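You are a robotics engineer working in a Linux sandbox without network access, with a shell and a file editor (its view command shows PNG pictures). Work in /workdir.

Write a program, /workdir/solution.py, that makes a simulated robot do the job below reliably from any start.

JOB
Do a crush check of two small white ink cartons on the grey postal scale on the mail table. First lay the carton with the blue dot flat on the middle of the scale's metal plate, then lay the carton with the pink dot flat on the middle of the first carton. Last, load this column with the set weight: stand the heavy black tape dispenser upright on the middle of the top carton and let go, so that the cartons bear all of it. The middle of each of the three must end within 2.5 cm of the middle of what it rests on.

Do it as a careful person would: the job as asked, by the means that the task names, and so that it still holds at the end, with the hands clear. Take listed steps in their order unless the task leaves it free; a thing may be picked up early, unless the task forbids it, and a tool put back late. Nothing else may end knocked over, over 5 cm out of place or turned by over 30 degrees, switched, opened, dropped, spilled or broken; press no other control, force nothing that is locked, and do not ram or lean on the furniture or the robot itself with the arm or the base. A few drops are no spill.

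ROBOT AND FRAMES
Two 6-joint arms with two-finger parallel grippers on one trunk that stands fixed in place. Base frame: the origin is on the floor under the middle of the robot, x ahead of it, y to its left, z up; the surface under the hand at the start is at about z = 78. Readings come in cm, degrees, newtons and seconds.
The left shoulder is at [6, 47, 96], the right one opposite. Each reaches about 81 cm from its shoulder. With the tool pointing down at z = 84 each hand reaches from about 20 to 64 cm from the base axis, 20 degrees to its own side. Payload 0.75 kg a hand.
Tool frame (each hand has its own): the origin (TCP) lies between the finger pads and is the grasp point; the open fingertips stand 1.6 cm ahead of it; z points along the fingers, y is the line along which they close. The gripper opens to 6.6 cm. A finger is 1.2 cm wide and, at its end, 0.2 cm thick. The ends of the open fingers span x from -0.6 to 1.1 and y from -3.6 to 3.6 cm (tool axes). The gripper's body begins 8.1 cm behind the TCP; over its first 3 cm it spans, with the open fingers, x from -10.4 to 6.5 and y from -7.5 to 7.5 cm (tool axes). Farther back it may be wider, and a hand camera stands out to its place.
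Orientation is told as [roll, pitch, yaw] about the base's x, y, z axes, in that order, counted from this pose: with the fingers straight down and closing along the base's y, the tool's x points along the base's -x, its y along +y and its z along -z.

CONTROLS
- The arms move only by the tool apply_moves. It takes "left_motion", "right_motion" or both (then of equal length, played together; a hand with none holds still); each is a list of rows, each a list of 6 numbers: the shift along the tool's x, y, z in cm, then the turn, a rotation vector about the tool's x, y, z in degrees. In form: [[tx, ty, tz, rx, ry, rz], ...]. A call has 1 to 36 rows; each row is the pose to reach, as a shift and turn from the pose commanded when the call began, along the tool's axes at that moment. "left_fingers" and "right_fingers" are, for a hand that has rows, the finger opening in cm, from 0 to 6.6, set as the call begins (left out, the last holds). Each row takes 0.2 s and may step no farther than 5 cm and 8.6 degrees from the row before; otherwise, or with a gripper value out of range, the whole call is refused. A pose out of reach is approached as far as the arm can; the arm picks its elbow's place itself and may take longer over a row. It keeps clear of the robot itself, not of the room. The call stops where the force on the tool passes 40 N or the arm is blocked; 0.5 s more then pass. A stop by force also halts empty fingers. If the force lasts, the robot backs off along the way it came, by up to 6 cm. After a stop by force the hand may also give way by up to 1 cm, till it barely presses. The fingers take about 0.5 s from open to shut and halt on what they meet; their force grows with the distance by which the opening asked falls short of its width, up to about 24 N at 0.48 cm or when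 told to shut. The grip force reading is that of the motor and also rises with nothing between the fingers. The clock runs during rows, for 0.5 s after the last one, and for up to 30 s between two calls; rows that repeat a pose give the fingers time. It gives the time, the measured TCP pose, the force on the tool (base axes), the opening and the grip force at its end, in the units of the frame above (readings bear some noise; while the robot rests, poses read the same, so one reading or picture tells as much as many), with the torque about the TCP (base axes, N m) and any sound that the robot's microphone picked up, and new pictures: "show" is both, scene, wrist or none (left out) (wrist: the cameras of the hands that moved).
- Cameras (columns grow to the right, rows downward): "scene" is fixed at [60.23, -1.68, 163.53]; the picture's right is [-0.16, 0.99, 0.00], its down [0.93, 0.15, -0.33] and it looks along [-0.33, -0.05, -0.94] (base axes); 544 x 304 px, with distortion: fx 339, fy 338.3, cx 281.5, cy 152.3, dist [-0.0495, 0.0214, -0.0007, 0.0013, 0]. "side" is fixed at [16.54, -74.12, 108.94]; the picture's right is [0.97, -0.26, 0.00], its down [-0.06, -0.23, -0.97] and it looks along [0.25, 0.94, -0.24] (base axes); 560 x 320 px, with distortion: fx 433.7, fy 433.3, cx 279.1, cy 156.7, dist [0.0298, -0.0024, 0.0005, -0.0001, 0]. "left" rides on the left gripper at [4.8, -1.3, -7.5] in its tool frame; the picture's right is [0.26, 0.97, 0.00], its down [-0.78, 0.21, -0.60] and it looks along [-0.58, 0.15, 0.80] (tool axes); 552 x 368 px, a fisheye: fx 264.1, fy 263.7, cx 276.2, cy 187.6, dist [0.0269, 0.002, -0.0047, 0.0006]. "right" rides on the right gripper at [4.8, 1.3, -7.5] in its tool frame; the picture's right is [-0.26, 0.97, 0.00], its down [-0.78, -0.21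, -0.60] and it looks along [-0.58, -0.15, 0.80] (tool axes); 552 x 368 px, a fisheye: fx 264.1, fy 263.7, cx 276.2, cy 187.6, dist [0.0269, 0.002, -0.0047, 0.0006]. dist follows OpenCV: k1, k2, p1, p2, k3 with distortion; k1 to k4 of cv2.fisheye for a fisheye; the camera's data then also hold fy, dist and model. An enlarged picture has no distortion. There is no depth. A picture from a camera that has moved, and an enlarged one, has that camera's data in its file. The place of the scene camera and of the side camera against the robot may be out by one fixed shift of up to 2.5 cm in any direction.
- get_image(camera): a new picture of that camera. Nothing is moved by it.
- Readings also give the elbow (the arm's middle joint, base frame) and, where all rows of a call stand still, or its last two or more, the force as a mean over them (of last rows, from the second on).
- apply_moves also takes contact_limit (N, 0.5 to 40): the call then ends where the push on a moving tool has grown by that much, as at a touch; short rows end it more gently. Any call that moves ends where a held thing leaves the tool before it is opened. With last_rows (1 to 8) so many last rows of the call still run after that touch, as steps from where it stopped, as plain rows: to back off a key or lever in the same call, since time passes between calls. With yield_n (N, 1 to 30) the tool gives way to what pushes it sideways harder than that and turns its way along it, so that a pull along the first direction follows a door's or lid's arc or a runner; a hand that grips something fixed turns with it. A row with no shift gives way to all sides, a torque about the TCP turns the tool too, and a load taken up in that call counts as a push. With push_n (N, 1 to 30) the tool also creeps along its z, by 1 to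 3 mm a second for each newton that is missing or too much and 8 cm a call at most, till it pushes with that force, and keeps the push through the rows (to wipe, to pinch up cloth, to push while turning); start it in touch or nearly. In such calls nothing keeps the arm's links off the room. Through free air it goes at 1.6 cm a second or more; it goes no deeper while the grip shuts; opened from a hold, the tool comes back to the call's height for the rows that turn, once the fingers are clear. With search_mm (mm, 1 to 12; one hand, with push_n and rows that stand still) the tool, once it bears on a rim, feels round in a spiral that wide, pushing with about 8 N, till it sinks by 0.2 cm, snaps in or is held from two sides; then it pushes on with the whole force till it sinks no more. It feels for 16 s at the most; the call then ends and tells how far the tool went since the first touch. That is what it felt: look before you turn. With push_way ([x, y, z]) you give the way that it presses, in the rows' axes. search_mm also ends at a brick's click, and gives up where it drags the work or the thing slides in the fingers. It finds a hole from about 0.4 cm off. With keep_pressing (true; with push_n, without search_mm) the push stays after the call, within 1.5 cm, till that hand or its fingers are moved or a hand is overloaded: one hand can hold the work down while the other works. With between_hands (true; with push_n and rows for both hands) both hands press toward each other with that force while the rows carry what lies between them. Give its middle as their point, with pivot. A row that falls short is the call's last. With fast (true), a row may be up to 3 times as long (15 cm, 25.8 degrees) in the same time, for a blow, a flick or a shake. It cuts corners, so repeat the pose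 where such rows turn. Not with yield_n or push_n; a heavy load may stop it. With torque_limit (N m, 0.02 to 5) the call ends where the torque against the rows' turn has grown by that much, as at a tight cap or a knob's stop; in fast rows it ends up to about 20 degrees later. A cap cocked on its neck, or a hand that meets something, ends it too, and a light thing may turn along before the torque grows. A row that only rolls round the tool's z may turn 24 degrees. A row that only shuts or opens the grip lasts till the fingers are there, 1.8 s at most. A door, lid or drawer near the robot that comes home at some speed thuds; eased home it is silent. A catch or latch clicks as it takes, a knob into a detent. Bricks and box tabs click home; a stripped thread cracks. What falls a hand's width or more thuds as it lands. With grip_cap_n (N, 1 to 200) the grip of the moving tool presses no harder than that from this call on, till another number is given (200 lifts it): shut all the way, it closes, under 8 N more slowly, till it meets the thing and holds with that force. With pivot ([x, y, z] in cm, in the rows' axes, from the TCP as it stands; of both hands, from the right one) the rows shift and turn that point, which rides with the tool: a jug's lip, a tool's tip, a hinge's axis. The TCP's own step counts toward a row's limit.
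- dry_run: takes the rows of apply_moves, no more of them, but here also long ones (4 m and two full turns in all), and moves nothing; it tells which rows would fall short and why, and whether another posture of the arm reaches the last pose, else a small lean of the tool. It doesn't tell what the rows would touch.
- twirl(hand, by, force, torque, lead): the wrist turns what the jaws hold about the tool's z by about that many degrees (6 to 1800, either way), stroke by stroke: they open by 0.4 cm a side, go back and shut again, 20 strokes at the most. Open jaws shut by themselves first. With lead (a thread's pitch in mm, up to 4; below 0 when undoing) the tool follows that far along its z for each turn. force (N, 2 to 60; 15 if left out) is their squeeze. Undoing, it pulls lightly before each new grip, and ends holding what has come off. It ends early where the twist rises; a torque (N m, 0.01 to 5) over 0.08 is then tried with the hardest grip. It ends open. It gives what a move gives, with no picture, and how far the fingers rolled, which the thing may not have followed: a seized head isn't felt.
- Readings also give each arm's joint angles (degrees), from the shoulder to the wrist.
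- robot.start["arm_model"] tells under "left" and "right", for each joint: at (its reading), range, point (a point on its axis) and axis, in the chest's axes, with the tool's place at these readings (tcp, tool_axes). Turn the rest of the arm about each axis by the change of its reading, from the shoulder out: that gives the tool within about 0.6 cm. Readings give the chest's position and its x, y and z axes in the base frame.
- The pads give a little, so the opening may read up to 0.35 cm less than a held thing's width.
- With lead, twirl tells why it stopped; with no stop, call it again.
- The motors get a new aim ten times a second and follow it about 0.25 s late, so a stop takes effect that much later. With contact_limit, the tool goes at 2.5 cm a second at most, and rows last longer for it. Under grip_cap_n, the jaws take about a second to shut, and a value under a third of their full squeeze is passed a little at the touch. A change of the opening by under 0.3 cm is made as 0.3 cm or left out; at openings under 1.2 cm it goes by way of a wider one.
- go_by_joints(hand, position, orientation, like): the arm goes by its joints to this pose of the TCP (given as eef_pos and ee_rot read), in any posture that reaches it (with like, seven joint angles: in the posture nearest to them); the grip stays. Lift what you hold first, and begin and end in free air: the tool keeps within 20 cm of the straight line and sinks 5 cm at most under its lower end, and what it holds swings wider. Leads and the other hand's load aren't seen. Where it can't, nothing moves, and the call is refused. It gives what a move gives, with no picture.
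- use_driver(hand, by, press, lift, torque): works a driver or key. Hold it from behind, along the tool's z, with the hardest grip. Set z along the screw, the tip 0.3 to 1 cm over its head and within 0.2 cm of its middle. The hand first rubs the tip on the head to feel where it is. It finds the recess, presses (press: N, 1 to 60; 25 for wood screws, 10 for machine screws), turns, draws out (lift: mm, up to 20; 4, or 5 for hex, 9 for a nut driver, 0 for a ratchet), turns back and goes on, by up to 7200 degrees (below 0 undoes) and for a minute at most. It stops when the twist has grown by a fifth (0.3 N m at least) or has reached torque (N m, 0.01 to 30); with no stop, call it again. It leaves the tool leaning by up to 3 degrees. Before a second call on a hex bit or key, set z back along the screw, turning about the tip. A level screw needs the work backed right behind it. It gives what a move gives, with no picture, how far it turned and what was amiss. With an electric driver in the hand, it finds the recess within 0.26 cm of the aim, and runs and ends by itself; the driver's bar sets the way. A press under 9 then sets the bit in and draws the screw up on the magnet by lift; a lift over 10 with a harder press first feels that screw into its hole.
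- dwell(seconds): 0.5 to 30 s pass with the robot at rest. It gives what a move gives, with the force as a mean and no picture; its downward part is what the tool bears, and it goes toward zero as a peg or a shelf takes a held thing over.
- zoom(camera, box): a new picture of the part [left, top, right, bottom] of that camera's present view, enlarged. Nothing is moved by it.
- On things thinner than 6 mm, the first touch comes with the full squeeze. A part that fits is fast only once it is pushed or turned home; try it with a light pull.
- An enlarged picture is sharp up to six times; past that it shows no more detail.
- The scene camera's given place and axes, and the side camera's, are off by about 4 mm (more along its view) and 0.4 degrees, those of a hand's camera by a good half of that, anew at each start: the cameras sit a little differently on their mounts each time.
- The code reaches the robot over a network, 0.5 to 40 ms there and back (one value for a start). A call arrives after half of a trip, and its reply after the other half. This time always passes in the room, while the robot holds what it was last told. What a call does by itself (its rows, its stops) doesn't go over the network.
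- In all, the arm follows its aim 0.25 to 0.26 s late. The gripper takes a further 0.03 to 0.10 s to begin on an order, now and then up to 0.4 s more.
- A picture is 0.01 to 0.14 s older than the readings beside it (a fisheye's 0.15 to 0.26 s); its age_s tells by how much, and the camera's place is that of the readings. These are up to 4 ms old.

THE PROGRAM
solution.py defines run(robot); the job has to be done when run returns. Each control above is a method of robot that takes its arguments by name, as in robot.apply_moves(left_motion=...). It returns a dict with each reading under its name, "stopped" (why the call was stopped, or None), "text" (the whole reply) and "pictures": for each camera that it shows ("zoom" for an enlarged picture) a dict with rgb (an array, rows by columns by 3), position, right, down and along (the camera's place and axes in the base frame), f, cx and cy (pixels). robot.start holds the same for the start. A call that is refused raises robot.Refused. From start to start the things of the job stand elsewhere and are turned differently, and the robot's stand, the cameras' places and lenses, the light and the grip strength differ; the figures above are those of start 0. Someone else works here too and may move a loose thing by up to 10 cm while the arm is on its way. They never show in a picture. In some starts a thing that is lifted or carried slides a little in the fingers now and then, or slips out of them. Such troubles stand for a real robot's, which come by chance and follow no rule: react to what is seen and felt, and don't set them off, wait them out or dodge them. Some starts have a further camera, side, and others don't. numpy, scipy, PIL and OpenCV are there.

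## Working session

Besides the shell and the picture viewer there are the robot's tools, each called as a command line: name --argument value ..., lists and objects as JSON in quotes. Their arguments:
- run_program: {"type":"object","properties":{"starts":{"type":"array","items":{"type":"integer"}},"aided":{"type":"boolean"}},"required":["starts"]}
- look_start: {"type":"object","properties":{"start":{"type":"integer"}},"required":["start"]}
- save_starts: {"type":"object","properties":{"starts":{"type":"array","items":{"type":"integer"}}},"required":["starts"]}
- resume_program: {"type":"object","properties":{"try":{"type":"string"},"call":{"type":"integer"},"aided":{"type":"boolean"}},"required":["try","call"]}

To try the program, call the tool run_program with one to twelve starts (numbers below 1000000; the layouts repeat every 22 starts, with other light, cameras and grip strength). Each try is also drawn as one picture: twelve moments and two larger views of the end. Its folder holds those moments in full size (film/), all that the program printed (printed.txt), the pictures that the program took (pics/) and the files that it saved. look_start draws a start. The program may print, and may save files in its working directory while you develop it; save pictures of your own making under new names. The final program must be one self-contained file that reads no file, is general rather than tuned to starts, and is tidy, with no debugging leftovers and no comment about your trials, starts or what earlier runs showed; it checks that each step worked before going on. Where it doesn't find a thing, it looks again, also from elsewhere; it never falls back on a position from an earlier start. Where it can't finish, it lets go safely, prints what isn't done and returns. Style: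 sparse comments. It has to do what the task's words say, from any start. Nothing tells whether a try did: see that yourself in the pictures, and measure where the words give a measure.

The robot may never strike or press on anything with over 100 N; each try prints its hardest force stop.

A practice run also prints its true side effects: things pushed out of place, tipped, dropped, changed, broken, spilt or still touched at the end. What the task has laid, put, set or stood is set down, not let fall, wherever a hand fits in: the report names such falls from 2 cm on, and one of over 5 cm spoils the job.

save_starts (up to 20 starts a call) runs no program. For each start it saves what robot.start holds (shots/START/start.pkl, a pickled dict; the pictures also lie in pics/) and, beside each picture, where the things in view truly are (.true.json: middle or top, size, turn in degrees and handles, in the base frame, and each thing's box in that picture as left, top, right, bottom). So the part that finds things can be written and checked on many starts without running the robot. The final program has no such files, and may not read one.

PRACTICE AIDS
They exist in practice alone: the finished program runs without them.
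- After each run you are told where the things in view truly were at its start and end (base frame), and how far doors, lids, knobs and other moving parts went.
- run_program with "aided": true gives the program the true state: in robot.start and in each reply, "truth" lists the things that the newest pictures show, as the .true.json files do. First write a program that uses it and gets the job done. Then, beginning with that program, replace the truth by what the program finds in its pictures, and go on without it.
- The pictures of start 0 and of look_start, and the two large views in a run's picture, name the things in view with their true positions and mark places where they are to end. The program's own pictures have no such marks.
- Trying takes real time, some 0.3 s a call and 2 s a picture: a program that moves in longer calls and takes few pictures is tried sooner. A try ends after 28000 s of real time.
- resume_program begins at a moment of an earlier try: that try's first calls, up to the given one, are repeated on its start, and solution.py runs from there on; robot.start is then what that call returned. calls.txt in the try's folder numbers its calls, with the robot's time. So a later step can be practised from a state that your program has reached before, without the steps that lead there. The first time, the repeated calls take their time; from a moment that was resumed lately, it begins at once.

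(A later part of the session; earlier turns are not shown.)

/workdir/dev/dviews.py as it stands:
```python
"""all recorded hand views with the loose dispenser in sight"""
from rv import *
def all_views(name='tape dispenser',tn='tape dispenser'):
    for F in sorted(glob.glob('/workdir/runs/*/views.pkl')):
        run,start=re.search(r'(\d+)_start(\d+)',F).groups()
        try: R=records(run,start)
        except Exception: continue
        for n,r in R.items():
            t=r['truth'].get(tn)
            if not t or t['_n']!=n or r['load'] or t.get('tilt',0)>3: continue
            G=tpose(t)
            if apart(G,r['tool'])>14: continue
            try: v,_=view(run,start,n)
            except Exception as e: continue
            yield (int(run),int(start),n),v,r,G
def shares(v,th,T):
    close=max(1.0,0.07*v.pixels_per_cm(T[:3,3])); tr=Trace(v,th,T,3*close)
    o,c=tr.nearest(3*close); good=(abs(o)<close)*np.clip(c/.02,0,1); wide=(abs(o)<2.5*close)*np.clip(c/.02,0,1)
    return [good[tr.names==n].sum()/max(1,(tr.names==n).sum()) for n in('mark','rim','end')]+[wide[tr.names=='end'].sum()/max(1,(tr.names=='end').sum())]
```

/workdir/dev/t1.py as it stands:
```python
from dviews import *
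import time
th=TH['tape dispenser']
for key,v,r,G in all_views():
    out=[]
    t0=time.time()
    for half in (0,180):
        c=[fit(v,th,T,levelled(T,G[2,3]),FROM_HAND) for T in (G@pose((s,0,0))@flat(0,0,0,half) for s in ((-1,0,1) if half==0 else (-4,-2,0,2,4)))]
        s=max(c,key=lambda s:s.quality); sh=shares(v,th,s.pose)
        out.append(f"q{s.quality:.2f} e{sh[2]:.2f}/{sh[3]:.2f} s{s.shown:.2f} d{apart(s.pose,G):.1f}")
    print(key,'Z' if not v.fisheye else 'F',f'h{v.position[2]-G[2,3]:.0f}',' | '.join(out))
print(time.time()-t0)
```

```bash
cd /workdir/dev; ls ../runs/*/views.pkl | sed 's/.*runs.//; s/.views.pkl//' | tr '\n' ' '; sed -i "s/        try: R=records/        if int(run)<9: continue\n        try: R=records/; s/^    o,c=tr.nearest(3\*close); good=(abs(o)<close)\*np.clip(c\/.02,0,1); wide/    if len(tr.points)<5: return [0]*4\n&/" dviews.py; python3 t1.py
```

```text
008_start1 011_start1 011_start2 011_start4 019_start10 019_start2 019_start4 023_start0 023_start2 023_start4 024_start0 024_start3 024_start5 024_start6 024_start7 024_start8 (11, 1, 12) F h15 q0.11 e0.14/0.70 s0.56 d1.0 | q0.22 e0.13/0.21 s0.78 d1.7
(11, 1, 14) Z h10 q0.00 e0.00/0.00 s0.00 d1.0 | q0.00 e0.00/0.00 s0.00 d4.0
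(11, 1, 18) Z h8 q0.00 e0.00/0.00 s0.00 d1.0 | q0.00 e0.00/0.00 s0.00 d4.0
(11, 1, 102) F h19 q0.86 e0.75/0.92 s0.92 d0.6 | q0.27 e0.26/0.38 s1.00 d1.9
(11, 1, 104) Z h14 q0.96 e1.00/1.00 s0.96 d0.7 | q0.34 e0.58/0.94 s0.96 d0.8
(11, 1, 109) Z h9 q0.42 e0.62/0.64 s0.99 d0.4 | q0.26 e0.94/0.94 s0.95 d4.4
(11, 1, 126) F h19 q0.93 e1.00/1.00 s0.76 d0.4 | q0.37 e0.39/0.47 s0.62 d2.3
(11, 1, 128) Z h14 q0.92 e0.92/1.00 s0.96 d0.7 | q0.23 e0.66/0.90 s0.96 d0.8
(11, 1, 136) Z h9 q0.33 e0.61/0.71 s0.98 d0.4 | q0.24 e0.83/0.99 s0.95 d4.5
(11, 1, 153) F h19 q0.80 e0.83/1.00 s0.95 d0.5 | q0.23 e0.23/0.31 s1.00 d4.3
(11, 1, 155) Z h14 q0.93 e0.92/1.00 s0.96 d0.7 | q0.24 e0.45/0.64 s0.68 d2.4
(11, 1, 160) Z h9 q0.89 e1.00/1.00 s0.98 d0.7 | q0.27 e0.00/0.24 s0.49 d4.5
(11, 1, 176) F h19 q0.00 e0.66/0.77 s0.92 d0.3 | q0.00 e0.75/0.83 s0.71 d3.0
(11, 1, 178) Z h14 q0.20 e0.40/0.65 s0.91 d1.2 | q0.20 e0.36/0.69 s0.66 d2.5
(11, 1, 183) Z h9 q0.45 e0.59/0.66 s0.99 d0.7 | q0.24 e0.67/1.00 s0.45 d4.9
(11, 1, 211) F h18 q0.73 e1.00/1.00 s0.98 d0.8 | q0.25 e0.47/0.50 s0.98 d0.8
(11, 1, 213) Z h13 q0.78 e1.00/1.00 s0.97 d0.6 | q0.22 e0.57/0.59 s1.00 d2.3
(11, 1, 218) Z h8 q0.71 e1.00/1.00 s0.98 d0.6 | q0.15 e0.00/0.00 s0.54 d3.5
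(11, 1, 221) F h19 q0.84 e0.67/1.00 s0.93 d0.7 | q0.29 e0.47/0.62 s0.85 d0.9
(11, 1, 224) Z h13 q0.75 e1.00/1.00 s0.97 d0.6 | q0.19 e0.51/0.59 s1.00 d2.1
(11, 1, 230) Z h8 q0.78 e1.00/1.00 s0.98 d0.6 | q0.18 e0.00/0.06 s0.95 d1.9
(11, 1, 233) F h19 q0.90 e1.00/1.00 s0.91 d0.7 | q0.28 e0.57/0.70 s1.00 d2.2
(11, 1, 235) Z h13 q0.81 e1.00/1.00 s0.96 d0.6 | q0.23 e0.61/0.62 s1.00 d2.2
(11, 1, 240) Z h8 q0.74 e1.00/1.00 s0.98 d0.6 | q0.16 e0.04/0.11 s0.97 d2.1
(11, 1, 243) F h19 q0.83 e1.00/1.00 s0.91 d0.6 | q0.28 e0.50/0.60 s0.85 d0.8
(11, 1, 245) Z h13 q0.81 e1.00/1.00 s0.97 d0.6 | q0.24 e0.18/0.36 s0.55 d4.1
(11, 1, 250) Z h8 q0.69 e1.00/1.00 s0.98 d0.6 | q0.16 e0.00/0.04 s0.94 d1.9
(11, 1, 253) F h19 q0.84 e1.00/1.00 s0.92 d0.7 | q0.28 e0.52/0.60 s0.85 d1.1
(11, 1, 255) Z h13 q0.79 e1.00/1.00 s0.97 d0.6 | q0.20 e0.39/0.45 s1.00 d4.3
(11, 1, 260) Z h8 q0.73 e1.00/1.00 s0.98 d0.6 | q0.14 e0.00/0.00 s0.48 d4.0
(11, 1, 263) F h19 q0.84 e0.92/1.00 s0.91 d0.7 | q0.30 e0.29/0.32 s0.58 d4.3
(11, 1, 265) Z h13 q0.79 e1.00/1.00 s0.97 d0.6 | q0.22 e0.52/0.61 s1.00 d2.4
(11, 1, 271) Z h8 q0.70 e0.83/1.00 s0.98 d0.6 | q0.23 e0.21/0.32 s0.97 d2.2
(11, 2, 13) Z h9 q0.00 e0.00/0.00 s0.00 d1.0 | q0.00 e0.00/0.00 s0.00 d4.0
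(11, 2, 54) F h19 q0.87 e1.00/1.00 s0.88 d0.5 | q0.34 e0.08/0.17 s1.00 d3.9
(11, 2, 56) Z h14 q0.96 e1.00/1.00 s0.96 d0.6 | q0.19 e0.25/0.37 s1.00 d3.9
(11, 2, 61) Z h8 q0.76 e1.00/1.00 s0.95 d0.7 | q0.20 e0.17/0.31 s0.33 d5.1
(11, 2, 78) F h19 q0.84 e1.00/1.00 s0.91 d0.3 | q0.33 e0.19/0.35 s1.00 d4.1
(11, 2, 80) Z h14 q0.99 e1.00/1.00 s0.95 d0.3 | q0.33 e0.31/0.44 s0.51 d4.2
(11, 2, 85) Z h9 q0.68 e1.00/1.00 s0.98 d0.4 | q0.28 e0.46/0.66 s0.95 d3.9
(11, 2, 88) F h19 q0.94 e1.00/1.00 s0.88 d0.1 | q0.30 e0.07/0.38 s0.58 d4.2
(11, 2, 90) Z h14 q0.99 e0.92/1.00 s0.95 d0.3 | q0.32 e0.26/0.35 s0.65 d2.7
(11, 2, 96) Z h8 q0.81 e1.00/1.00 s0.95 d0.4 | q0.32 e0.50/0.83 s0.26 d5.6
(11, 2, 99) F h19 q0.93 e1.00/1.00 s0.89 d0.2 | q0.31 e0.32/0.32 s0.54 d4.7
(11, 2, 101) Z h14 q0.99 e1.00/1.00 s0.95 d0.4 | q0.30 e0.29/0.46 s0.64 d2.6
(11, 2, 106) Z h9 q0.75 e1.00/1.00 s0.96 d0.4 | q0.30 e0.67/0.83 s0.28 d5.5
(11, 2, 109) F h19 q0.96 e0.92/1.00 s0.90 d0.2 | q0.34 e0.12/0.31 s1.00 d4.2
(11, 2, 111) Z h14 q0.99 e1.00/1.00 s0.95 d0.4 | q0.36 e0.61/0.61 s0.64 d2.7
(11, 2, 116) Z h9 q0.75 e0.83/1.00 s0.95 d0.4 | q0.26 e0.26/0.47 s0.96 d4.2
(11, 2, 119) F h19 q0.98 e0.92/1.00 s0.90 d0.2 | q0.27 e0.47/0.53 s0.59 d4.3
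(11, 2, 121) Z h14 q0.96 e1.00/1.00 s0.95 d0.3 | q0.29 e0.32/0.53 s0.64 d2.8
(11, 2, 126) Z h9 q0.71 e0.75/1.00 s0.97 d0.4 | q0.27 e0.13/0.40 s0.94 d2.1
(11, 2, 129) F h19 q0.92 e1.00/1.00 s0.90 d0.1 | q0.29 e0.25/0.32 s1.00 d4.0
(11, 2, 131) Z h14 q1.00 e1.00/1.00 s0.95 d0.4 | q0.33 e0.13/0.55 s0.63 d2.8
(11, 2, 137) Z h9 q0.81 e0.83/1.00 s0.96 d0.4 | q0.36 e0.33/1.00 s0.27 d5.7
(11, 2, 140) F h19 q0.89 e1.00/1.00 s0.90 d0.0 | q0.35 e0.27/0.34 s0.55 d4.6
(11, 2, 142) Z h14 q0.99 e1.00/1.00 s0.95 d0.4 | q0.25 e0.62/0.74 s1.00 d3.9
(11, 2, 147) Z h9 q0.77 e0.92/1.00 s0.96 d0.5 | q0.23 e0.37/0.67 s0.94 d3.9
(11, 2, 150) F h19 q0.97 e1.00/1.00 s0.89 d0.2 | q0.31 e0.29/0.60 s0.57 d4.5
(11, 2, 152) Z h14 q0.99 e1.00/1.00 s0.95 d0.3 | q0.26 e0.51/0.51 s0.64 d2.5
(11, 2, 157) Z h9 q0.74 e0.92/1.00 s0.96 d0.4 | q0.40 e0.67/0.83 s0.27 d5.6
(11, 2, 160) F h19 q0.94 e1.00/1.00 s0.87 d0.2 | q0.33 e0.15/0.40 s0.57 d4.4
(11, 2, 162) Z h14 q0.97 e1.00/1.00 s0.94 d0.3 | q0.27 e0.47/0.55 s0.64 d2.7
(11, 2, 167) Z h9 q0.75 e1.00/1.00 s0.96 d0.4 | q0.37 e0.33/1.00 s0.29 d5.6
(11, 2, 170) F h19 q0.92 e1.00/1.00 s0.88 d0.3 | q0.34 e0.19/0.23 s0.55 d4.6
(11, 2, 172) Z h14 q0.96 e1.00/1.00 s0.96 d0.4 | q0.32 e0.30/0.38 s0.65 d2.7
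(11, 2, 178) Z h9 q0.79 e1.00/1.00 s0.95 d0.4 | q0.27 e0.50/1.00 s0.28 d5.6
(11, 2, 181) F h19 q0.94 e1.00/1.00 s0.89 d0.2 | q0.36 e0.29/0.43 s1.00 d4.1
(11, 2, 183) Z h14 q0.98 e1.00/1.00 s0.95 d0.3 | q0.29 e0.29/0.53 s0.55 d4.0
(11, 2, 190) Z h9 q0.69 e0.92/1.00 s0.98 d0.4 | q0.35 e0.05/0.19 s0.94 d2.2
(11, 2, 193) F h19 q0.92 e1.00/1.00 s0.89 d0.0 | q0.33 e0.21/0.28 s0.56 d4.4
(11, 2, 195) Z h14 q0.98 e1.00/1.00 s0.95 d0.4 | q0.26 e0.30/0.65 s1.00 d3.9
(11, 2, 200) Z h9 q0.79 e1.00/1.00 s0.97 d0.5 | q0.32 e0.67/0.93 s0.91 d0.8
(11, 2, 203) F h19 q0.94 e0.92/1.00 s0.90 d0.2 | q0.30 e0.14/0.27 s0.57 d4.5
(11, 2, 205) Z h14 q0.97 e1.00/1.00 s0.95 d0.3 | q0.32 e0.33/0.41 s0.64 d2.7
(11, 2, 210) Z h9 q0.68 e0.92/1.00 s0.97 d0.5 | q0.43 e0.83/1.00 s0.28 d5.5
(11, 2, 213) F h19 q0.98 e0.83/1.00 s0.87 d0.3 | q0.34 e0.12/0.28 s0.55 d4.4
(11, 2, 215) Z h14 q0.98 e1.00/1.00 s0.96 d0.3 | q0.26 e0.31/0.71 s0.65 d2.6
(11, 2, 220) Z h9 q0.68 e0.92/1.00 s0.98 d0.4 | q0.33 e0.50/1.00 s0.28 d5.6
(11, 4, 34) F h14 q0.16 e0.97/0.97 s0.48 d0.4 | q0.15 e0.07/0.17 s0.51 d0.4
(11, 4, 36) Z h9 q0.00 e0.00/0.00 s0.00 d1.0 | q0.00 e0.00/0.00 s0.00 d4.0
(11, 4, 40) Z h6 q0.00 e0.00/0.00 s0.00 d1.0 | q0.00 e0.00/0.00 s0.00 d4.0
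(11, 4, 60) F h16 q0.00 e0.64/0.79 s0.93 d0.5 | q0.11 e0.32/0.32 s0.70 d3.9
(11, 4, 62) Z h12 q0.24 e0.33/0.38 s0.89 d0.6 | q0.16 e0.08/0.24 s0.72 d2.9
(11, 4, 67) Z h7 q0.40 e0.41/0.47 s0.97 d0.0 | q0.24 e0.17/0.33 s0.90 d0.2
(11, 4, 70) F h18 q0.15 e0.28/0.37 s0.91 d0.5 | q0.16 e0.39/0.51 s0.83 d1.6
(11, 4, 72) Z h13 q0.30 e0.15/0.24 s0.97 d1.1 | q0.18 e0.39/0.46 s0.76 d1.6
(11, 4, 78) Z h7 q0.37 e0.14/0.30 s0.96 d0.8 | q0.31 e0.00/0.00 s0.47 d4.2
(11, 4, 81) F h18 q0.16 e0.56/0.57 s0.85 d1.4 | q0.19 e0.54/0.63 s0.88 d0.8
(11, 4, 83) Z h12 q0.29 e0.15/0.41 s0.94 d0.2 | q0.19 e0.30/0.44 s0.75 d1.9
(11, 4, 88) Z h7 q0.41 e0.41/0.66 s0.96 d0.0 | q0.29 e0.00/0.00 s0.52 d3.0
(11, 4, 91) F h18 q0.16 e0.52/0.57 s1.00 d1.8 | q0.12 e0.44/0.63 s0.86 d1.0
(11, 4, 93) Z h12 q0.34 e0.36/0.44 s1.00 d0.1 | q0.21 e0.28/0.45 s1.00 d0.3
(11, 4, 98) Z h7 q0.41 e0.24/0.41 s0.96 d0.0 | q0.31 e0.00/0.00 s0.37 d5.8
(11, 4, 101) F h18 q0.14 e0.57/0.81 s0.92 d0.1 | q0.12 e0.53/0.58 s0.81 d1.9
(11, 4, 103) Z h12 q0.31 e0.19/0.31 s0.94 d0.3 | q0.24 e0.28/0.32 s0.69 d2.7
(11, 4, 109) Z h7 q0.42 e0.34/0.76 s0.96 d0.1 | q0.33 e0.00/0.00 s0.58 d2.5
(11, 4, 112) F h18 q0.13 e0.52/0.77 s0.87 d1.3 | q0.12 e0.46/0.63 s0.88 d0.6
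(11, 4, 114) Z h12 q0.30 e0.23/0.37 s0.94 d0.2 | q0.20 e0.12/0.47 s0.77 d1.7
(11, 4, 122) Z h7 q0.34 e0.53/0.58 s0.95 d0.9 | q0.22 e0.79/0.91 s0.87 d4.0
(11, 4, 125) F h18 q0.16 e0.68/0.82 s0.91 d0.3 | q0.15 e0.52/0.56 s0.81 d1.8
(11, 4, 127) Z h12 q0.29 e0.28/0.41 s1.00 d0.1 | q0.20 e0.16/0.33 s0.77 d2.7
(11, 4, 133) Z h7 q0.59 e0.15/0.20 s0.97 d0.2 | q0.26 e0.00/0.00 s0.37 d5.8
(11, 4, 136) F h18 q0.17 e0.00/0.16 s0.98 d1.8 | q0.15 e0.32/0.56 s0.85 d1.0
(11, 4, 138) Z h13 q0.35 e0.13/0.33 s0.92 d0.3 | q0.22 e0.21/0.28 s0.75 d1.8
(11, 4, 144) Z h7 q0.40 e0.24/0.82 s0.97 d0.1 | q0.22 e0.00/0.00 s0.34 d6.2
(11, 4, 147) F h18 q0.18 e0.58/0.78 s0.93 d0.4 | q0.13 e0.39/0.53 s0.87 d0.7
(11, 4, 149) Z h12 q0.25 e0.07/0.18 s1.00 d1.1 | q0.20 e0.11/0.36 s0.72 d3.1
(11, 4, 154) Z h7 q0.44 e0.25/0.73 s0.96 d0.0 | q0.29 e0.00/0.34 s0.98 d2.0
(11, 4, 157) F h18 q0.30 e0.63/0.68 s0.92 d1.5 | q0.19 e0.44/0.66 s0.85 d0.6
(11, 4, 159) Z h12 q0.26 e0.20/0.38 s1.00 d1.1 | q0.22 e0.42/0.42 s0.80 d1.8
(11, 4, 167) Z h7 q0.41 e0.53/0.61 s0.97 d0.1 | q0.19 e0.00/0.00 s0.38 d5.6
(11, 4, 170) F h18 q0.15 e0.50/0.71 s0.85 d1.2 | q0.14 e0.42/0.53 s0.80 d1.6
(11, 4, 172) Z h12 q0.22 e0.08/0.23 s0.98 d1.0 | q0.24 e0.33/0.35 s0.81 d1.5
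(11, 4, 181) Z h7 q0.47 e0.25/0.42 s0.97 d0.1 | q0.32 e0.00/0.00 s0.46 d4.2
(11, 4, 184) F h18 q0.17 e0.54/0.69 s0.86 d1.1 | q0.18 e0.49/0.59 s0.83 d1.5
(11, 4, 186) Z h12 q0.30 e0.14/0.37 s0.94 d0.1 | q0.20 e0.47/0.47 s0.76 d2.1
(11, 4, 194) Z h7 q0.47 e0.52/0.77 s0.97 d0.0 | q0.36 e0.00/0.00 s0.45 d4.0
(11, 4, 197) F h18 q0.10 e0.48/0.56 s0.99 d1.8 | q0.22 e0.09/0.18 s0.85 d0.9
(11, 4, 199) Z h12 q0.22 e0.04/0.53 s1.00 d1.0 | q0.19 e0.08/0.35 s0.86 d2.1
(11, 4, 205) Z h7 q0.38 e0.59/0.90 s0.97 d0.0 | q0.35 e0.00/0.00 s0.46 d4.0
(11, 4, 208) F h18 q0.13 e0.69/0.85 s0.94 d0.3 | q0.13 e0.26/0.27 s0.82 d2.1
(11, 4, 210) Z h12 q0.30 e0.14/0.41 s0.92 d0.0 | q0.22 e0.41/0.56 s0.76 d1.9
(11, 4, 215) Z h7 q0.42 e0.28/0.73 s0.96 d0.1 | q0.34 e0.01/0.26 s0.95 d2.0
(11, 4, 218) F h18 q0.11 e0.63/0.85 s0.92 d0.2 | q0.11 e0.38/0.57 s0.87 d0.6
(11, 4, 220) Z h12 q0.29 e0.16/0.18 s1.00 d1.0 | q0.16 e0.32/0.40 s1.00 d2.1
(11, 4, 227) Z h7 q0.43 e0.36/0.69 s0.96 d0.1 | q0.36 e0.00/0.00 s0.47 d4.1
(19, 10, 55) Z h10 q0.00 e0.00/0.00 s0.00 d1.0 | q0.00 e0.00/0.00 s0.00 d4.0
(19, 10, 59) Z h7 q0.00 e0.00/0.00 s0.00 d1.0 | q0.00 e0.00/0.00 s0.00 d4.0
(19, 10, 80) F h15 q0.11 e1.00/1.00 s0.65 d3.3 | q0.00 e0.33/0.33 s0.58 d2.4
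(19, 10, 82) Z h11 q0.00 e0.00/0.00 s0.12 d1.5 | q0.00 e0.00/0.00 s0.00 d4.5
(19, 10, 85) F h18 q0.95 e0.00/0.00 s0.49 d1.1 | q0.46 e0.08/0.16 s0.26 d3.8
(19, 10, 87) F h17 q0.74 e1.00/1.00 s0.93 d1.2 | q0.27 e0.83/1.00 s0.85 d1.5
(19, 10, 89) Z h12 q0.70 e0.92/1.00 s0.97 d0.6 | q0.25 e0.19/0.26 s0.49 d4.4
(19, 10, 94) Z h7 q0.68 e0.67/1.00 s0.91 d0.6 | q0.28 e0.67/1.00 s0.72 d0.1
(19, 10, 113) F h18 q0.80 e1.00/1.00 s0.92 d0.7 | q0.32 e1.00/1.00 s0.71 d4.3
(19, 10, 115) Z h14 q0.95 e1.00/1.00 s0.95 d1.0 | q0.37 e0.95/0.95 s0.78 d4.0
(19, 10, 120) Z h9 q0.70 e1.00/1.00 s0.93 d0.7 | q0.28 e0.13/0.36 s0.71 d5.7
(19, 10, 148) F h30 q0.71 e1.00/1.00 s1.00 d0.7 | q0.22 e0.14/0.37 s1.00 d2.3
(19, 10, 152) F h19 q0.99 e1.00/1.00 s0.95 d0.7 | q0.33 e1.00/1.00 s0.75 d3.1
(19, 10, 154) Z h14 q0.05 e0.97/0.97 s0.76 d1.0 | q0.00 e0.26/0.46 s0.98 d3.9
(19, 10, 159) Z h9 q0.27 e0.00/0.00 s0.73 d1.6 | q0.26 e0.71/0.92 s0.93 d1.3
(19, 10, 187) F h30 q0.01 e0.34/0.38 s1.00 d1.3 | q0.05 e0.14/0.42 s1.00 d0.3
(19, 10, 191) F h19 q0.00 e0.23/0.30 s0.95 d0.6 | q0.00 e0.13/0.26 s1.00 d3.6
(19, 10, 193) Z h14 q0.00 e0.30/0.45 s0.94 d1.0 | q0.00 e0.18/0.28 s0.98 d3.9
(19, 10, 198) Z h8 q0.35 e0.20/0.40 s0.94 d1.1 | q0.24 e0.67/1.00 s0.76 d3.7
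(19, 10, 225) F h30 q0.07 e0.68/0.77 s1.00 d0.5 | q0.01 e0.29/0.41 s1.00 d4.5
(19, 10, 229) F h19 q0.00 e0.11/0.33 s0.95 d0.6 | q0.00 e0.12/0.30 s1.00 d4.1
(19, 10, 231) Z h14 q0.27 e0.53/0.63 s0.81 d0.4 | q0.02 e0.18/0.39 s0.98 d3.9
(19, 10, 237) Z h9 q0.32 e0.00/0.00 s0.76 d1.7 | q0.23 e0.67/0.67 s0.78 d3.1
(19, 10, 265) F h30 q0.03 e0.83/0.83 s1.00 d0.6 | q0.01 e0.07/0.25 s1.00 d1.7
(19, 10, 269) F h19 q0.00 e0.11/0.26 s0.95 d0.7 | q0.00 e0.31/0.45 s1.00 d4.4
(19, 10, 271) Z h14 q0.00 e0.12/0.36 s0.93 d1.0 | q0.00 e0.19/0.28 s0.98 d4.0
(19, 10, 276) Z h8 q0.24 e0.00/0.00 s0.75 d1.5 | q0.24 e0.67/0.67 s0.78 d3.2
(19, 10, 303) F h29 q0.00 e0.20/0.30 s1.00 d1.6 | q0.02 e0.05/0.23 s1.00 d1.7
(19, 10, 307) F h19 q0.00 e0.16/0.24 s0.97 d0.6 | q0.00 e0.21/0.28 s1.00 d3.9
(19, 10, 309) Z h14 q0.24 e0.53/0.63 s0.82 d0.6 | q0.00 e0.25/0.27 s0.98 d4.0
(19, 10, 317) Z h8 q0.31 e0.00/0.00 s0.77 d1.3 | q0.23 e0.93/0.93 s0.76 d3.6
(19, 10, 344) F h29 q0.04 e0.77/0.79 s1.00 d0.7 | q0.00 e0.28/0.32 s1.00 d4.3
(19, 10, 348) F h19 q0.00 e0.08/0.27 s0.97 d0.7 | q0.00 e0.09/0.27 s1.00 d3.9
(19, 10, 350) Z h14 q0.24 e0.58/0.62 s0.82 d0.3 | q0.00 e0.14/0.31 s0.98 d4.1
(19, 10, 355) Z h9 q0.22 e0.00/0.00 s0.73 d1.9 | q0.19 e0.40/0.71 s0.98 d0.5
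(19, 10, 382) F h29 q0.03 e0.80/0.83 s1.00 d0.6 | q0.00 e0.31/0.38 s1.00 d4.5
(19, 10, 386) F h19 q0.00 e0.21/0.28 s1.00 d0.7 | q0.00 e0.12/0.37 s1.00 d3.9
(19, 10, 388) Z h14 q0.00 e0.31/0.46 s0.93 d0.8 | q0.00 e0.15/0.37 s0.98 d3.9
(19, 10, 393) Z h9 q0.33 e0.00/0.00 s0.78 d1.6 | q0.22 e0.33/0.53 s0.93 d1.6
(19, 10, 426) F h30 q0.00 e0.17/0.24 s1.00 d0.9 | q0.00 e0.16/0.36 s1.00 d4.2
(19, 10, 430) F h19 q0.00 e0.24/0.30 s0.97 d0.6 | q0.00 e0.27/0.30 s1.00 d4.0
(19, 10, 432) Z h14 q0.22 e0.57/0.59 s0.83 d0.4 | q0.00 e0.28/0.34 s0.99 d4.0
(19, 10, 437) Z h8 q0.34 e0.00/0.00 s0.72 d1.7 | q0.20 e0.48/0.69 s0.98 d0.1
(19, 10, 465) F h30 q0.00 e0.22/0.46 s1.00 d0.4 | q0.00 e0.20/0.33 s1.00 d3.6
(19, 10, 469) F h19 q0.00 e0.18/0.30 s0.97 d0.6 | q0.00 e0.19/0.37 s1.00 d3.7
(19, 10, 471) Z h14 q0.17 e0.56/0.62 s0.83 d0.4 | q0.03 e0.19/0.37 s0.98 d3.9
(19, 10, 477) Z h8 q0.32 e0.00/0.00 s0.79 d1.4 | q0.21 e0.41/0.63 s0.98 d0.4
(19, 10, 505) F h29 q0.00 e0.18/0.30 s1.00 d0.9 | q0.00 e0.13/0.34 s1.00 d4.0
(19, 10, 509) F h19 q0.00 e0.08/0.22 s0.97 d0.6 | q0.00 e0.19/0.24 s1.00 d3.9
(19, 10, 511) Z h14 q0.00 e0.16/0.33 s0.93 d0.8 | q0.00 e0.25/0.31 s0.99 d3.8
(19, 10, 519) Z h8 q0.30 e0.00/0.00 s0.78 d1.2 | q0.30 e0.43/0.64 s0.98 d0.1
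(19, 10, 546) F h29 q0.00 e0.35/0.47 s1.00 d1.3 | q0.00 e0.29/0.46 s1.00 d3.6
(19, 10, 550) F h19 q0.00 e0.14/0.19 s0.95 d0.5 | q0.00 e0.06/0.19 s1.00 d3.8
(19, 10, 552) Z h14 q0.25 e0.54/0.57 s0.82 d0.3 | q0.01 e0.28/0.47 s0.99 d3.8
(19, 10, 557) Z h8 q0.25 e0.14/0.29 s0.85 d0.9 | q0.19 e0.22/0.38 s0.90 d1.6
(19, 2, 13) Z h10 q0.00 e0.00/0.00 s0.00 d1.0 | q0.00 e0.00/0.00 s0.00 d4.0
(19, 2, 108) F h19 q0.87 e1.00/1.00 s0.90 d0.5 | q0.35 e0.11/0.17 s1.00 d4.1
(19, 2, 110) Z h14 q0.98 e1.00/1.00 s0.94 d0.6 | q0.24 e0.67/0.70 s0.52 d3.6
(19, 2, 115) Z h8 q0.68 e1.00/1.00 s1.00 d0.7 | q0.15 e0.00/0.00 s0.34 d5.3
(19, 2, 131) F h20 q0.77 e1.00/1.00 s0.94 d0.2 | q0.30 e0.26/0.47 s0.61 d4.3
(19, 2, 133) Z h14 q0.95 e1.00/1.00 s0.97 d0.7 | q0.29 e0.13/0.41 s0.59 d3.7
(19, 2, 138) Z h8 q0.74 e1.00/1.00 s0.97 d0.7 | q0.19 e0.99/0.99 s0.95 d4.6
(19, 2, 155) F h16 q0.84 e1.00/1.00 s1.00 d1.1 | q0.23 e0.83/0.83 s0.94 d1.2
(19, 2, 157) Z h11 q0.65 e0.67/0.82 s0.96 d0.8 | q0.28 e0.66/0.82 s0.63 d4.3
(19, 2, 162) Z h6 q0.52 e0.75/1.00 s0.97 d0.4 | q0.00 e0.00/0.00 s0.00 d5.5
(19, 4, 59) Z h9 q0.00 e0.00/0.00 s0.00 d1.0 | q0.00 e0.00/0.00 s0.00 d4.0
(19, 4, 62) Z h6 q0.00 e0.00/0.00 s0.00 d1.0 | q0.00 e0.00/0.00 s0.00 d4.0
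(19, 4, 83) F h15 q0.00 e0.35/0.46 s0.94 d1.0 | q0.00 e0.80/0.82 s0.82 d4.3
(19, 4, 86) Z h11 q0.34 e0.11/0.15 s1.00 d1.1 | q0.15 e0.06/0.43 s0.72 d3.4
(19, 4, 94) Z h6 q0.38 e0.05/0.11 s0.94 d0.8 | q0.35 e0.00/0.67 s0.94 d0.1
(19, 4, 112) F h18 q0.84 e0.50/0.53 s1.00 d0.8 | q0.26 e0.50/0.54 s0.95 d2.1
(19, 4, 114) Z h14 q0.84 e1.00/1.00 s0.89 d0.3 | q0.38 e1.00/1.00 s0.72 d2.6
(19, 4, 120) Z h8 q0.58 e1.00/1.00 s0.87 d0.2 | q0.36 e0.16/0.27 s0.76 d4.3
(19, 4, 134) F h19 q0.97 e1.00/1.00 s0.84 d0.4 | q0.31 e1.00/1.00 s0.71 d3.5
(19, 4, 136) Z h14 q0.88 e1.00/1.00 s0.94 d0.2 | q0.53 e0.00/0.17 s0.75 d2.4
(19, 4, 141) Z h8 q0.41 e0.53/0.53 s0.83 d0.5 | q0.29 e0.18/0.32 s0.98 d0.5
(19, 4, 170) F h29 q0.78 e0.99/0.99 s1.00 d0.4 | q0.30 e1.00/1.00 s1.00 d1.2
(19, 4, 177) F h30 q0.90 e1.00/1.00 s0.38 d0.4 | q0.02 e0.04/0.09 s0.48 d3.9
(19, 4, 184) F h30 q0.63 e0.75/0.92 s1.00 d0.6 | q0.10 e0.21/0.24 s0.92 d1.0
(19, 4, 188) F h19 q0.85 e1.00/1.00 s0.91 d0.1 | q0.30 e1.00/1.00 s0.76 d3.5
(19, 4, 190) Z h14 q0.96 e1.00/1.00 s0.93 d0.2 | q0.36 e0.16/0.21 s0.72 d4.1
(19, 4, 195) Z h8 q0.54 e1.00/1.00 s0.85 d0.2 | q0.23 e0.07/0.25 s0.80 d3.2
(19, 4, 223) F h29 q0.89 e1.00/1.00 s1.00 d0.4 | q0.17 e0.79/0.79 s1.00 d1.6
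(19, 4, 225) F h29 q0.18 e0.00/0.00 s0.60 d0.9 | q0.17 e1.00/1.00 s0.64 d3.9
(19, 4, 227) F h19 q0.87 e1.00/1.00 s0.87 d0.1 | q0.34 e1.00/1.00 s0.75 d3.7
(19, 4, 229) Z h14 q0.84 e1.00/1.00 s0.92 d0.4 | q0.35 e0.08/0.26 s0.71 d3.7
(19, 4, 235) Z h8 q0.64 e1.00/1.00 s0.85 d0.3 | q0.24 e0.29/0.58 s0.92 d1.4
(19, 4, 261) F h29 q0.80 e1.00/1.00 s1.00 d0.9 | q0.18 e0.50/0.50 s1.00 d1.8
(19, 4, 263) F h29 q0.77 e1.00/1.00 s0.71 d0.8 | q0.32 e0.00/0.00 s0.56 d3.1
(19, 4, 268) F h31 q0.84 e1.00/1.00 s0.72 d0.4 | q0.26 e0.02/0.03 s0.68 d0.7
(19, 4, 279) F h19 q0.85 e1.00/1.00 s0.90 d0.5 | q0.28 e1.00/1.00 s0.78 d3.6
(19, 4, 281) Z h13 q0.87 e1.00/1.00 s0.92 d0.4 | q0.43 e0.13/0.30 s0.70 d3.6
(19, 4, 288) Z h8 q0.70 e1.00/1.00 s0.86 d0.3 | q0.36 e0.83/1.00 s0.89 d1.6
(19, 4, 312) F h30 q0.90 e1.00/1.00 s1.00 d0.6 | q0.19 e0.08/0.20 s1.00 d0.3
(19, 4, 314) F h28 q0.63 e1.00/1.00 s0.69 d0.8 | q0.33 e0.00/0.00 s0.53 d3.3
(19, 4, 319) F h30 q0.85 e1.00/1.00 s0.71 d0.5 | q0.25 e0.05/0.05 s0.66 d0.8
(19, 4, 330) F h19 q0.91 e1.00/1.00 s0.92 d0.4 | q0.27 e0.98/0.98 s0.79 d3.5
(19, 4, 332) Z h13 q0.81 e1.00/1.00 s0.94 d0.3 | q0.35 e0.15/0.19 s0.74 d3.3
(19, 4, 338) Z h8 q0.58 e1.00/1.00 s0.87 d0.3 | q0.33 e0.50/0.69 s0.84 d2.7
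(19, 4, 366) F h30 q0.88 e1.00/1.00 s1.00 d0.5 | q0.19 e0.58/0.58 s1.00 d0.4
(19, 4, 368) F h28 q0.59 e1.00/1.00 s0.69 d1.2 | q0.16 e0.57/0.57 s0.51 d1.9
(19, 4, 370) F h20 q0.89 e1.00/1.00 s0.85 d0.4 | q0.42 e0.65/0.97 s0.75 d4.1
(19, 4, 372) Z h13 q0.85 e1.00/1.00 s0.94 d0.3 | q0.35 e0.22/0.30 s0.71 d3.9
(19, 4, 381) Z h8 q0.58 e1.00/1.00 s0.90 d0.3 | q0.27 e0.00/0.00 s0.85 d2.7
(19, 4, 394) F h19 q0.91 e1.00/1.00 s0.89 d0.4 | q0.31 e1.00/1.00 s0.76 d3.6
(19, 4, 396) Z h14 q0.87 e1.00/1.00 s0.92 d0.4 | q0.37 e0.09/0.35 s0.75 d3.8
(19, 4, 404) Z h8 q0.68 e1.00/1.00 s0.87 d0.3 | q0.45 e0.00/0.83 s0.85 d2.4
(19, 4, 431) F h29 q0.91 e1.00/1.00 s1.00 d0.5 | q0.27 e0.09/0.25 s1.00 d4.2
(19, 4, 433) F h29 q0.71 e0.00/0.00 s0.64 d1.3 | q0.26 e0.00/0.00 s0.64 d3.6
(19, 4, 438) F h30 q0.89 e1.00/1.00 s0.69 d0.4 | q0.22 e0.03/0.03 s0.68 d0.7
(19, 4, 449) F h19 q0.91 e1.00/1.00 s0.90 d0.5 | q0.32 e0.83/1.00 s0.77 d3.7
(19, 4, 451) Z h13 q0.79 e1.00/1.00 s0.95 d0.3 | q0.30 e1.00/1.00 s0.89 d1.3
(19, 4, 456) Z h8 q0.71 e1.00/1.00 s0.87 d0.2 | q0.33 e0.67/0.67 s0.84 d2.8
(19, 4, 483) F h29 q0.88 e1.00/1.00 s1.00 d0.6 | q0.18 e0.88/0.88 s1.00 d2.2
(19, 4, 485) F h29 q0.70 e1.00/1.00 s0.63 d1.3 | q0.30 e0.00/0.00 s0.60 d4.3
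(19, 4, 487) F h19 q0.89 e1.00/1.00 s0.90 d0.4 | q0.24 e1.00/1.00 s0.78 d3.6
(19, 4, 489) Z h13 q0.83 e1.00/1.00 s0.93 d0.4 | q0.37 e0.13/0.26 s0.73 d3.5
(19, 4, 495) Z h8 q0.71 e1.00/1.00 s0.88 d0.3 | q0.38 e0.67/1.00 s0.89 d2.2
(19, 4, 523) F h29 q0.87 e1.00/1.00 s1.00 d0.5 | q0.21 e0.49/0.55 s1.00 d0.5
(19, 4, 525) F h29 q0.68 e1.00/1.00 s0.66 d1.1 | q0.30 e0.00/0.00 s0.57 d2.5
(19, 4, 527) F h19 q0.94 e1.00/1.00 s0.89 d0.3 | q0.32 e0.53/0.57 s0.92 d0.5
(19, 4, 529) Z h13 q0.83 e1.00/1.00 s0.92 d0.3 | q0.36 e0.19/0.27 s0.70 d3.7
(19, 4, 536) Z h8 q0.72 e1.00/1.00 s0.88 d0.3 | q0.38 e0.67/0.83 s0.94 d1.6
(19, 4, 563) F h29 q0.86 e1.00/1.00 s1.00 d0.4 | q0.27 e0.53/0.58 s1.00 d0.4
(19, 4, 565) F h29 q0.66 e0.00/0.00 s0.63 d1.2 | q0.23 e0.00/0.03 s0.69 d3.5
(19, 4, 567) F h19 q0.85 e1.00/1.00 s0.87 d0.3 | q0.30 e0.97/0.97 s0.75 d3.4
(19, 4, 569) Z h13 q0.82 e1.00/1.00 s0.94 d0.3 | q0.41 e0.37/0.37 s0.79 d3.5
(19, 4, 574) Z h8 q0.72 e1.00/1.00 s0.87 d0.3 | q0.33 e0.50/0.67 s0.84 d2.7
(23, 0, 90) F h19 q0.00 e0.46/0.55 s0.89 d0.6 | q0.00 e0.11/0.11 s0.68 d4.2
(23, 0, 97) F h18 q0.72 e1.00/1.00 s0.92 d0.3 | q0.20 e0.62/0.81 s0.89 d0.1
(23, 0, 99) Z h14 q0.93 e1.00/1.00 s0.96 d0.1 | q0.43 e0.13/0.24 s0.48 d4.4
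(23, 0, 104) Z h8 q0.77 e1.00/1.00 s0.96 d0.1 | q0.21 e0.27/0.43 s0.31 d5.1
(23, 0, 120) F h16 q0.40 e1.00/1.00 s1.00 d0.4 | q0.22 e0.50/0.64 s1.00 d2.7
(23, 0, 122) Z h11 q0.66 e1.00/1.00 s0.94 d0.4 | q0.25 e0.58/0.62 s0.53 d4.7
(23, 0, 127) Z h6 q0.54 e0.75/0.92 s0.97 d0.4 | q0.16 e0.11/0.33 s0.87 d3.7
(23, 0, 144) F h17 q0.46 e1.00/1.00 s0.97 d0.7 | q0.34 e0.51/0.51 s0.97 d0.8
(23, 0, 146) Z h13 q0.56 e1.00/1.00 s1.00 d0.1 | q0.21 e0.56/0.61 s1.00 d1.9
(23, 0, 151) Z h6 q0.68 e0.41/0.68 s0.95 d0.0 | q0.26 e0.00/0.00 s0.57 d3.5
(23, 2, 13) Z h10 q0.00 e0.00/0.00 s0.00 d1.0 | q0.00 e0.00/0.00 s0.00 d4.0
(23, 2, 109) F h17 q0.00 e0.58/0.84 s0.86 d1.8 | q0.00 e0.41/0.45 s0.72 d3.6
(23, 2, 111) Z h14 q1.00 e1.00/1.00 s0.94 d0.5 | q0.24 e0.32/0.53 s0.52 d3.8
(23, 2, 118) Z h8 q0.73 e1.00/1.00 s0.96 d0.8 | q0.25 e1.00/1.00 s0.94 d3.9
(23, 2, 137) F h16 q0.54 e0.50/1.00 s1.00 d0.9 | q0.14 e0.75/1.00 s0.96 d0.2
(23, 2, 139) Z h11 q0.00 e0.09/0.25 s0.89 d1.3 | q0.04 e0.30/0.70 s1.00 d3.9
(23, 2, 144) Z h6 q0.43 e0.27/0.63 s0.89 d1.2 | q0.00 e0.00/0.00 s0.00 d5.4
(23, 2, 156) F h17 q0.82 e1.00/1.00 s0.90 d0.3 | q0.22 e0.59/0.59 s1.00 d3.0
(23, 2, 158) Z h11 q0.10 e0.56/0.81 s0.88 d0.4 | q0.10 e1.00/1.00 s0.78 d2.3
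(23, 2, 163) Z h6 q0.39 e0.51/0.59 s0.87 d1.3 | q0.12 e0.51/0.68 s0.86 d2.0
(23, 2, 177) F h16 q0.73 e0.75/1.00 s0.93 d0.6 | q0.22 e0.50/0.58 s1.00 d2.8
(23, 2, 179) Z h12 q0.07 e0.38/0.67 s0.88 d1.2 | q0.11 e1.00/1.00 s0.75 d2.7
(23, 2, 184) Z h6 q0.19 e0.64/0.72 s0.88 d1.3 | q0.00 e0.00/0.00 s0.00 d5.6
(23, 2, 203) F h17 q0.67 e0.92/1.00 s0.88 d0.7 | q0.29 e0.61/0.66 s0.79 d1.5
(23, 4, 62) F h14 q0.15 e0.71/0.88 s0.51 d0.2 | q0.11 e0.00/0.25 s0.44 d0.4
(23, 4, 64) Z h9 q0.00 e0.00/0.00 s0.00 d1.0 | q0.00 e0.00/0.00 s0.00 d4.0
(23, 4, 69) Z h6 q0.00 e0.00/0.00 s0.00 d1.0 | q0.00 e0.00/0.00 s0.00 d4.0
(23, 4, 90) F h15 q0.00 e0.39/0.62 s1.00 d0.7 | q0.00 e0.55/0.65 s0.84 d4.0
(23, 4, 93) Z h11 q0.41 e0.11/0.18 s1.00 d1.2 | q0.16 e0.30/0.41 s1.00 d2.2
(23, 4, 100) Z h6 q0.35 e0.55/0.60 s0.93 d0.7 | q0.23 e0.83/0.83 s0.96 d0.1
(23, 4, 118) F h18 q0.83 e1.00/1.00 s0.87 d0.8 | q0.29 e0.56/0.56 s0.55 d4.3
(23, 4, 120) Z h14 q0.80 e1.00/1.00 s0.96 d0.2 | q0.29 e0.17/0.30 s1.00 d2.1
(23, 4, 126) Z h8 q0.73 e1.00/1.00 s0.98 d0.3 | q0.31 e0.00/0.00 s0.58 d3.5
(23, 4, 138) F h19 q0.81 e1.00/1.00 s0.85 d0.3 | q0.37 e0.92/0.95 s0.82 d0.6
(23, 4, 140) Z h14 q0.84 e1.00/1.00 s0.95 d0.2 | q0.36 e0.12/0.33 s0.60 d3.5
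(23, 4, 145) Z h8 q0.78 e1.00/1.00 s0.98 d0.3 | q0.37 e0.00/0.00 s0.64 d2.5
(23, 4, 165) F h19 q0.66 e1.00/1.00 s0.88 d0.2 | q0.37 e0.15/0.95 s0.52 d5.2
(24, 0, 90) F h21 q0.87 e1.00/1.00 s0.96 d0.3 | q0.38 e1.00/1.00 s1.00 d3.8
(24, 0, 92) Z h16 q0.94 e1.00/1.00 s0.94 d0.1 | q0.30 e0.04/0.09 s0.58 d2.6
(24, 0, 111) F h18 q0.54 e1.00/1.00 s1.00 d0.4 | q0.30 e0.54/0.54 s1.00 d0.3
(24, 0, 113) Z h14 q0.76 e0.75/0.92 s0.88 d0.7 | q0.27 e0.09/0.21 s0.45 d4.6
(24, 0, 142) F h18 q0.43 e1.00/1.00 s0.96 d0.3 | q0.20 e0.01/0.11 s1.00 d5.5
(24, 3, 56) Z h9 q0.00 e0.00/0.00 s0.00 d1.0 | q0.00 e0.00/0.00 s0.00 d4.0
(24, 3, 84) F h20 q0.79 e1.00/1.00 s0.99 d0.7 | q0.30 e0.76/0.87 s1.00 d1.3
(24, 3, 86) Z h12 q0.31 e0.61/0.86 s0.86 d0.5 | q0.33 e0.20/0.25 s0.53 d3.4
(24, 3, 107) F h17 q0.27 e0.54/0.69 s1.00 d1.5 | q0.19 e0.55/0.56 s1.00 d5.1
(24, 3, 109) Z h13 q0.75 e1.00/1.00 s0.87 d1.6 | q0.34 e0.19/0.55 s0.49 d3.6
(24, 3, 135) F h18 q0.40 e0.36/0.62 s0.94 d0.3 | q0.27 e0.49/0.78 s1.00 d5.5
(24, 5, 21) Z h10 q0.00 e1.00/1.00 s0.31 d1.0 | q0.00 e0.00/0.00 s0.21 d4.2
(24, 5, 105) F h21 q0.87 e1.00/1.00 s0.76 d0.2 | q0.53 e0.07/0.18 s0.50 d4.5
(24, 5, 107) Z h15 q0.91 e1.00/1.00 s0.92 d0.1 | q0.38 e0.49/0.75 s0.87 d0.4
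(24, 5, 128) F h18 q0.54 e0.92/1.00 s1.00 d1.1 | q0.30 e0.74/0.74 s0.77 d4.4
(24, 5, 130) Z h14 q0.97 e1.00/1.00 s0.71 d1.2 | q0.45 e0.40/0.52 s0.39 d3.7
(24, 6, 12) F h15 q0.18 e0.57/0.91 s0.59 d0.4 | q0.00 e0.17/0.17 s0.70 d1.4
(24, 6, 14) Z h10 q0.00 e0.00/0.00 s0.00 d1.0 | q0.00 e0.00/0.00 s0.00 d4.0
(24, 6, 37) Z h9 q0.00 e1.00/1.00 s0.31 d1.9 | q0.00 e0.00/0.00 s0.18 d2.5
(24, 6, 106) Z h8 q0.00 e1.00/1.00 s0.44 d0.4 | q0.00 e0.00/0.00 s0.00 d4.0
(24, 6, 201) Z h10 q0.00 e0.00/0.00 s0.22 d0.8 | q0.00 e0.00/0.00 s0.00 d4.0
(24, 6, 233) Z h10 q0.00 e0.00/0.00 s0.22 d0.9 | q0.00 e0.00/0.00 s0.00 d4.0
(24, 6, 304) Z h10 q0.00 e0.00/0.00 s0.23 d0.7 | q0.00 e0.00/0.00 s0.00 d4.0
(24, 6, 336) Z h10 q0.00 e0.00/0.00 s0.23 d0.8 | q0.00 e0.00/0.00 s0.00 d4.0
(24, 6, 403) Z h10 q0.00 e0.00/0.00 s0.28 d0.7 | q0.00 e0.00/0.00 s0.00 d4.0
(24, 6, 470) Z h10 q0.00 e0.00/0.00 s0.00 d1.0 | q0.00 e0.00/0.00 s0.00 d4.0
(24, 7, 13) Z h10 q0.00 e0.99/0.99 s0.54 d0.4 | q0.00 e0.00/0.00 s0.35 d3.3
(24, 7, 30) Z h10 q0.00 e0.78/0.87 s0.61 d0.9 | q0.01 e0.00/0.00 s0.44 d3.7
(24, 7, 55) F h15 q0.50 e0.00/0.00 s0.44 d1.4 | q0.32 e0.04/0.10 s0.26 d1.1
(24, 7, 57) Z h10 q0.00 e0.00/0.00 s0.00 d1.0 | q0.00 e0.00/0.00 s0.00 d4.0
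(24, 7, 88) Z h11 q0.00 e0.00/0.00 s0.24 d0.9 | q0.00 e0.00/0.00 s0.16 d2.8
(24, 7, 122) Z h11 q0.00 e0.00/0.00 s0.24 d0.7 | q0.00 e0.00/0.00 s0.17 d3.0
(24, 7, 155) Z h11 q0.00 e0.00/0.00 s0.24 d0.9 | q0.00 e0.00/0.00 s0.15 d3.2
(24, 7, 188) Z h11 q0.00 e0.00/0.00 s0.26 d0.7 | q0.00 e0.00/0.00 s0.15 d3.5
(24, 7, 221) Z h11 q0.00 e0.00/0.00 s0.24 d0.8 | q0.00 e0.00/0.00 s0.12 d4.0
(24, 7, 255) Z h11 q0.00 e0.00/0.00 s0.27 d0.8 | q0.09 e0.00/0.00 s0.29 d3.5
(24, 7, 288) Z h11 q0.00 e0.00/0.00 s0.26 d0.6 | q0.00 e0.00/0.00 s0.16 d2.9
(24, 7, 321) Z h11 q0.00 e0.00/0.00 s0.25 d1.0 | q0.00 e0.00/0.00 s0.14 d4.2
(24, 7, 353) F h16 q0.18 e0.02/0.02 s0.48 d1.7 | q0.04 e0.30/0.33 s0.52 d2.0
(24, 7, 355) Z h11 q0.00 e0.00/0.00 s0.00 d1.0 | q0.00 e0.00/0.00 s0.00 d4.0
(24, 7, 386) F h16 q0.09 e0.96/0.96 s0.53 d1.0 | q0.13 e0.17/0.17 s0.61 d0.4
(24, 7, 389) Z h11 q0.00 e0.00/0.00 s0.00 d1.0 | q0.00 e0.00/0.00 s0.00 d4.0
(24, 7, 420) F h16 q0.11 e0.84/0.84 s0.46 d0.4 | q0.03 e0.19/0.39 s0.64 d1.8
(24, 7, 422) Z h11 q0.00 e0.00/0.00 s0.00 d1.0 | q0.00 e0.00/0.00 s0.00 d4.0
(24, 7, 454) F h16 q0.09 e0.83/0.85 s0.47 d0.5 | q0.03 e0.17/0.30 s0.55 d0.4
(24, 7, 456) Z h11 q0.00 e0.00/0.00 s0.00 d1.0 | q0.00 e0.00/0.00 s0.00 d4.0
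(24, 7, 488) F h16 q0.14 e0.88/0.88 s0.49 d0.5 | q0.05 e0.19/0.33 s0.52 d2.1
(24, 7, 490) Z h11 q0.00 e0.00/0.00 s0.00 d1.0 | q0.00 e0.00/0.00 s0.00 d4.0
(24, 8, 12) F h15 q0.38 e0.83/1.00 s0.56 d0.6 | q0.21 e0.14/0.26 s0.73 d1.7
(24, 8, 14) Z h10 q0.00 e0.00/0.00 s0.00 d1.0 | q0.00 e0.00/0.00 s0.00 d4.0
(24, 8, 38) Z h11 q0.00 e0.00/0.00 s0.28 d1.9 | q0.17 e0.00/0.00 s0.36 d5.4
(24, 8, 63) F h16 q0.96 e1.00/1.00 s0.31 d0.2 | q0.16 e0.13/0.49 s0.27 d3.1
(24, 8, 65) Z h11 q0.00 e0.00/0.00 s0.00 d1.0 | q0.16 e0.49/0.56 s0.24 d4.6
(24, 8, 87) Z h11 q0.00 e0.00/0.00 s0.26 d0.3 | q0.16 e0.00/0.00 s0.35 d5.0
(24, 8, 112) F h21 q0.95 e1.00/1.00 s0.89 d0.1 | q0.35 e0.44/0.44 s0.64 d4.0
(24, 8, 114) Z h16 q0.94 e1.00/1.00 s0.93 d0.3 | q0.30 e0.13/0.26 s1.00 d3.9
(24, 8, 137) F h18 q0.00 e0.11/0.15 s0.91 d0.5 | q0.00 e0.25/0.45 s0.83 d2.9
(24, 8, 144) F h18 q0.00 e0.09/0.19 s0.93 d0.5 | q0.00 e0.31/0.54 s0.80 d3.4
(24, 8, 146) Z h13 q0.00 e0.35/0.39 s0.85 d1.1 | q0.00 e0.46/0.46 s0.54 d4.0
(24, 8, 172) F h18 q0.63 e1.00/1.00 s0.92 d0.3 | q0.15 e0.75/0.91 s0.84 d2.5
0.44357752799987793
```

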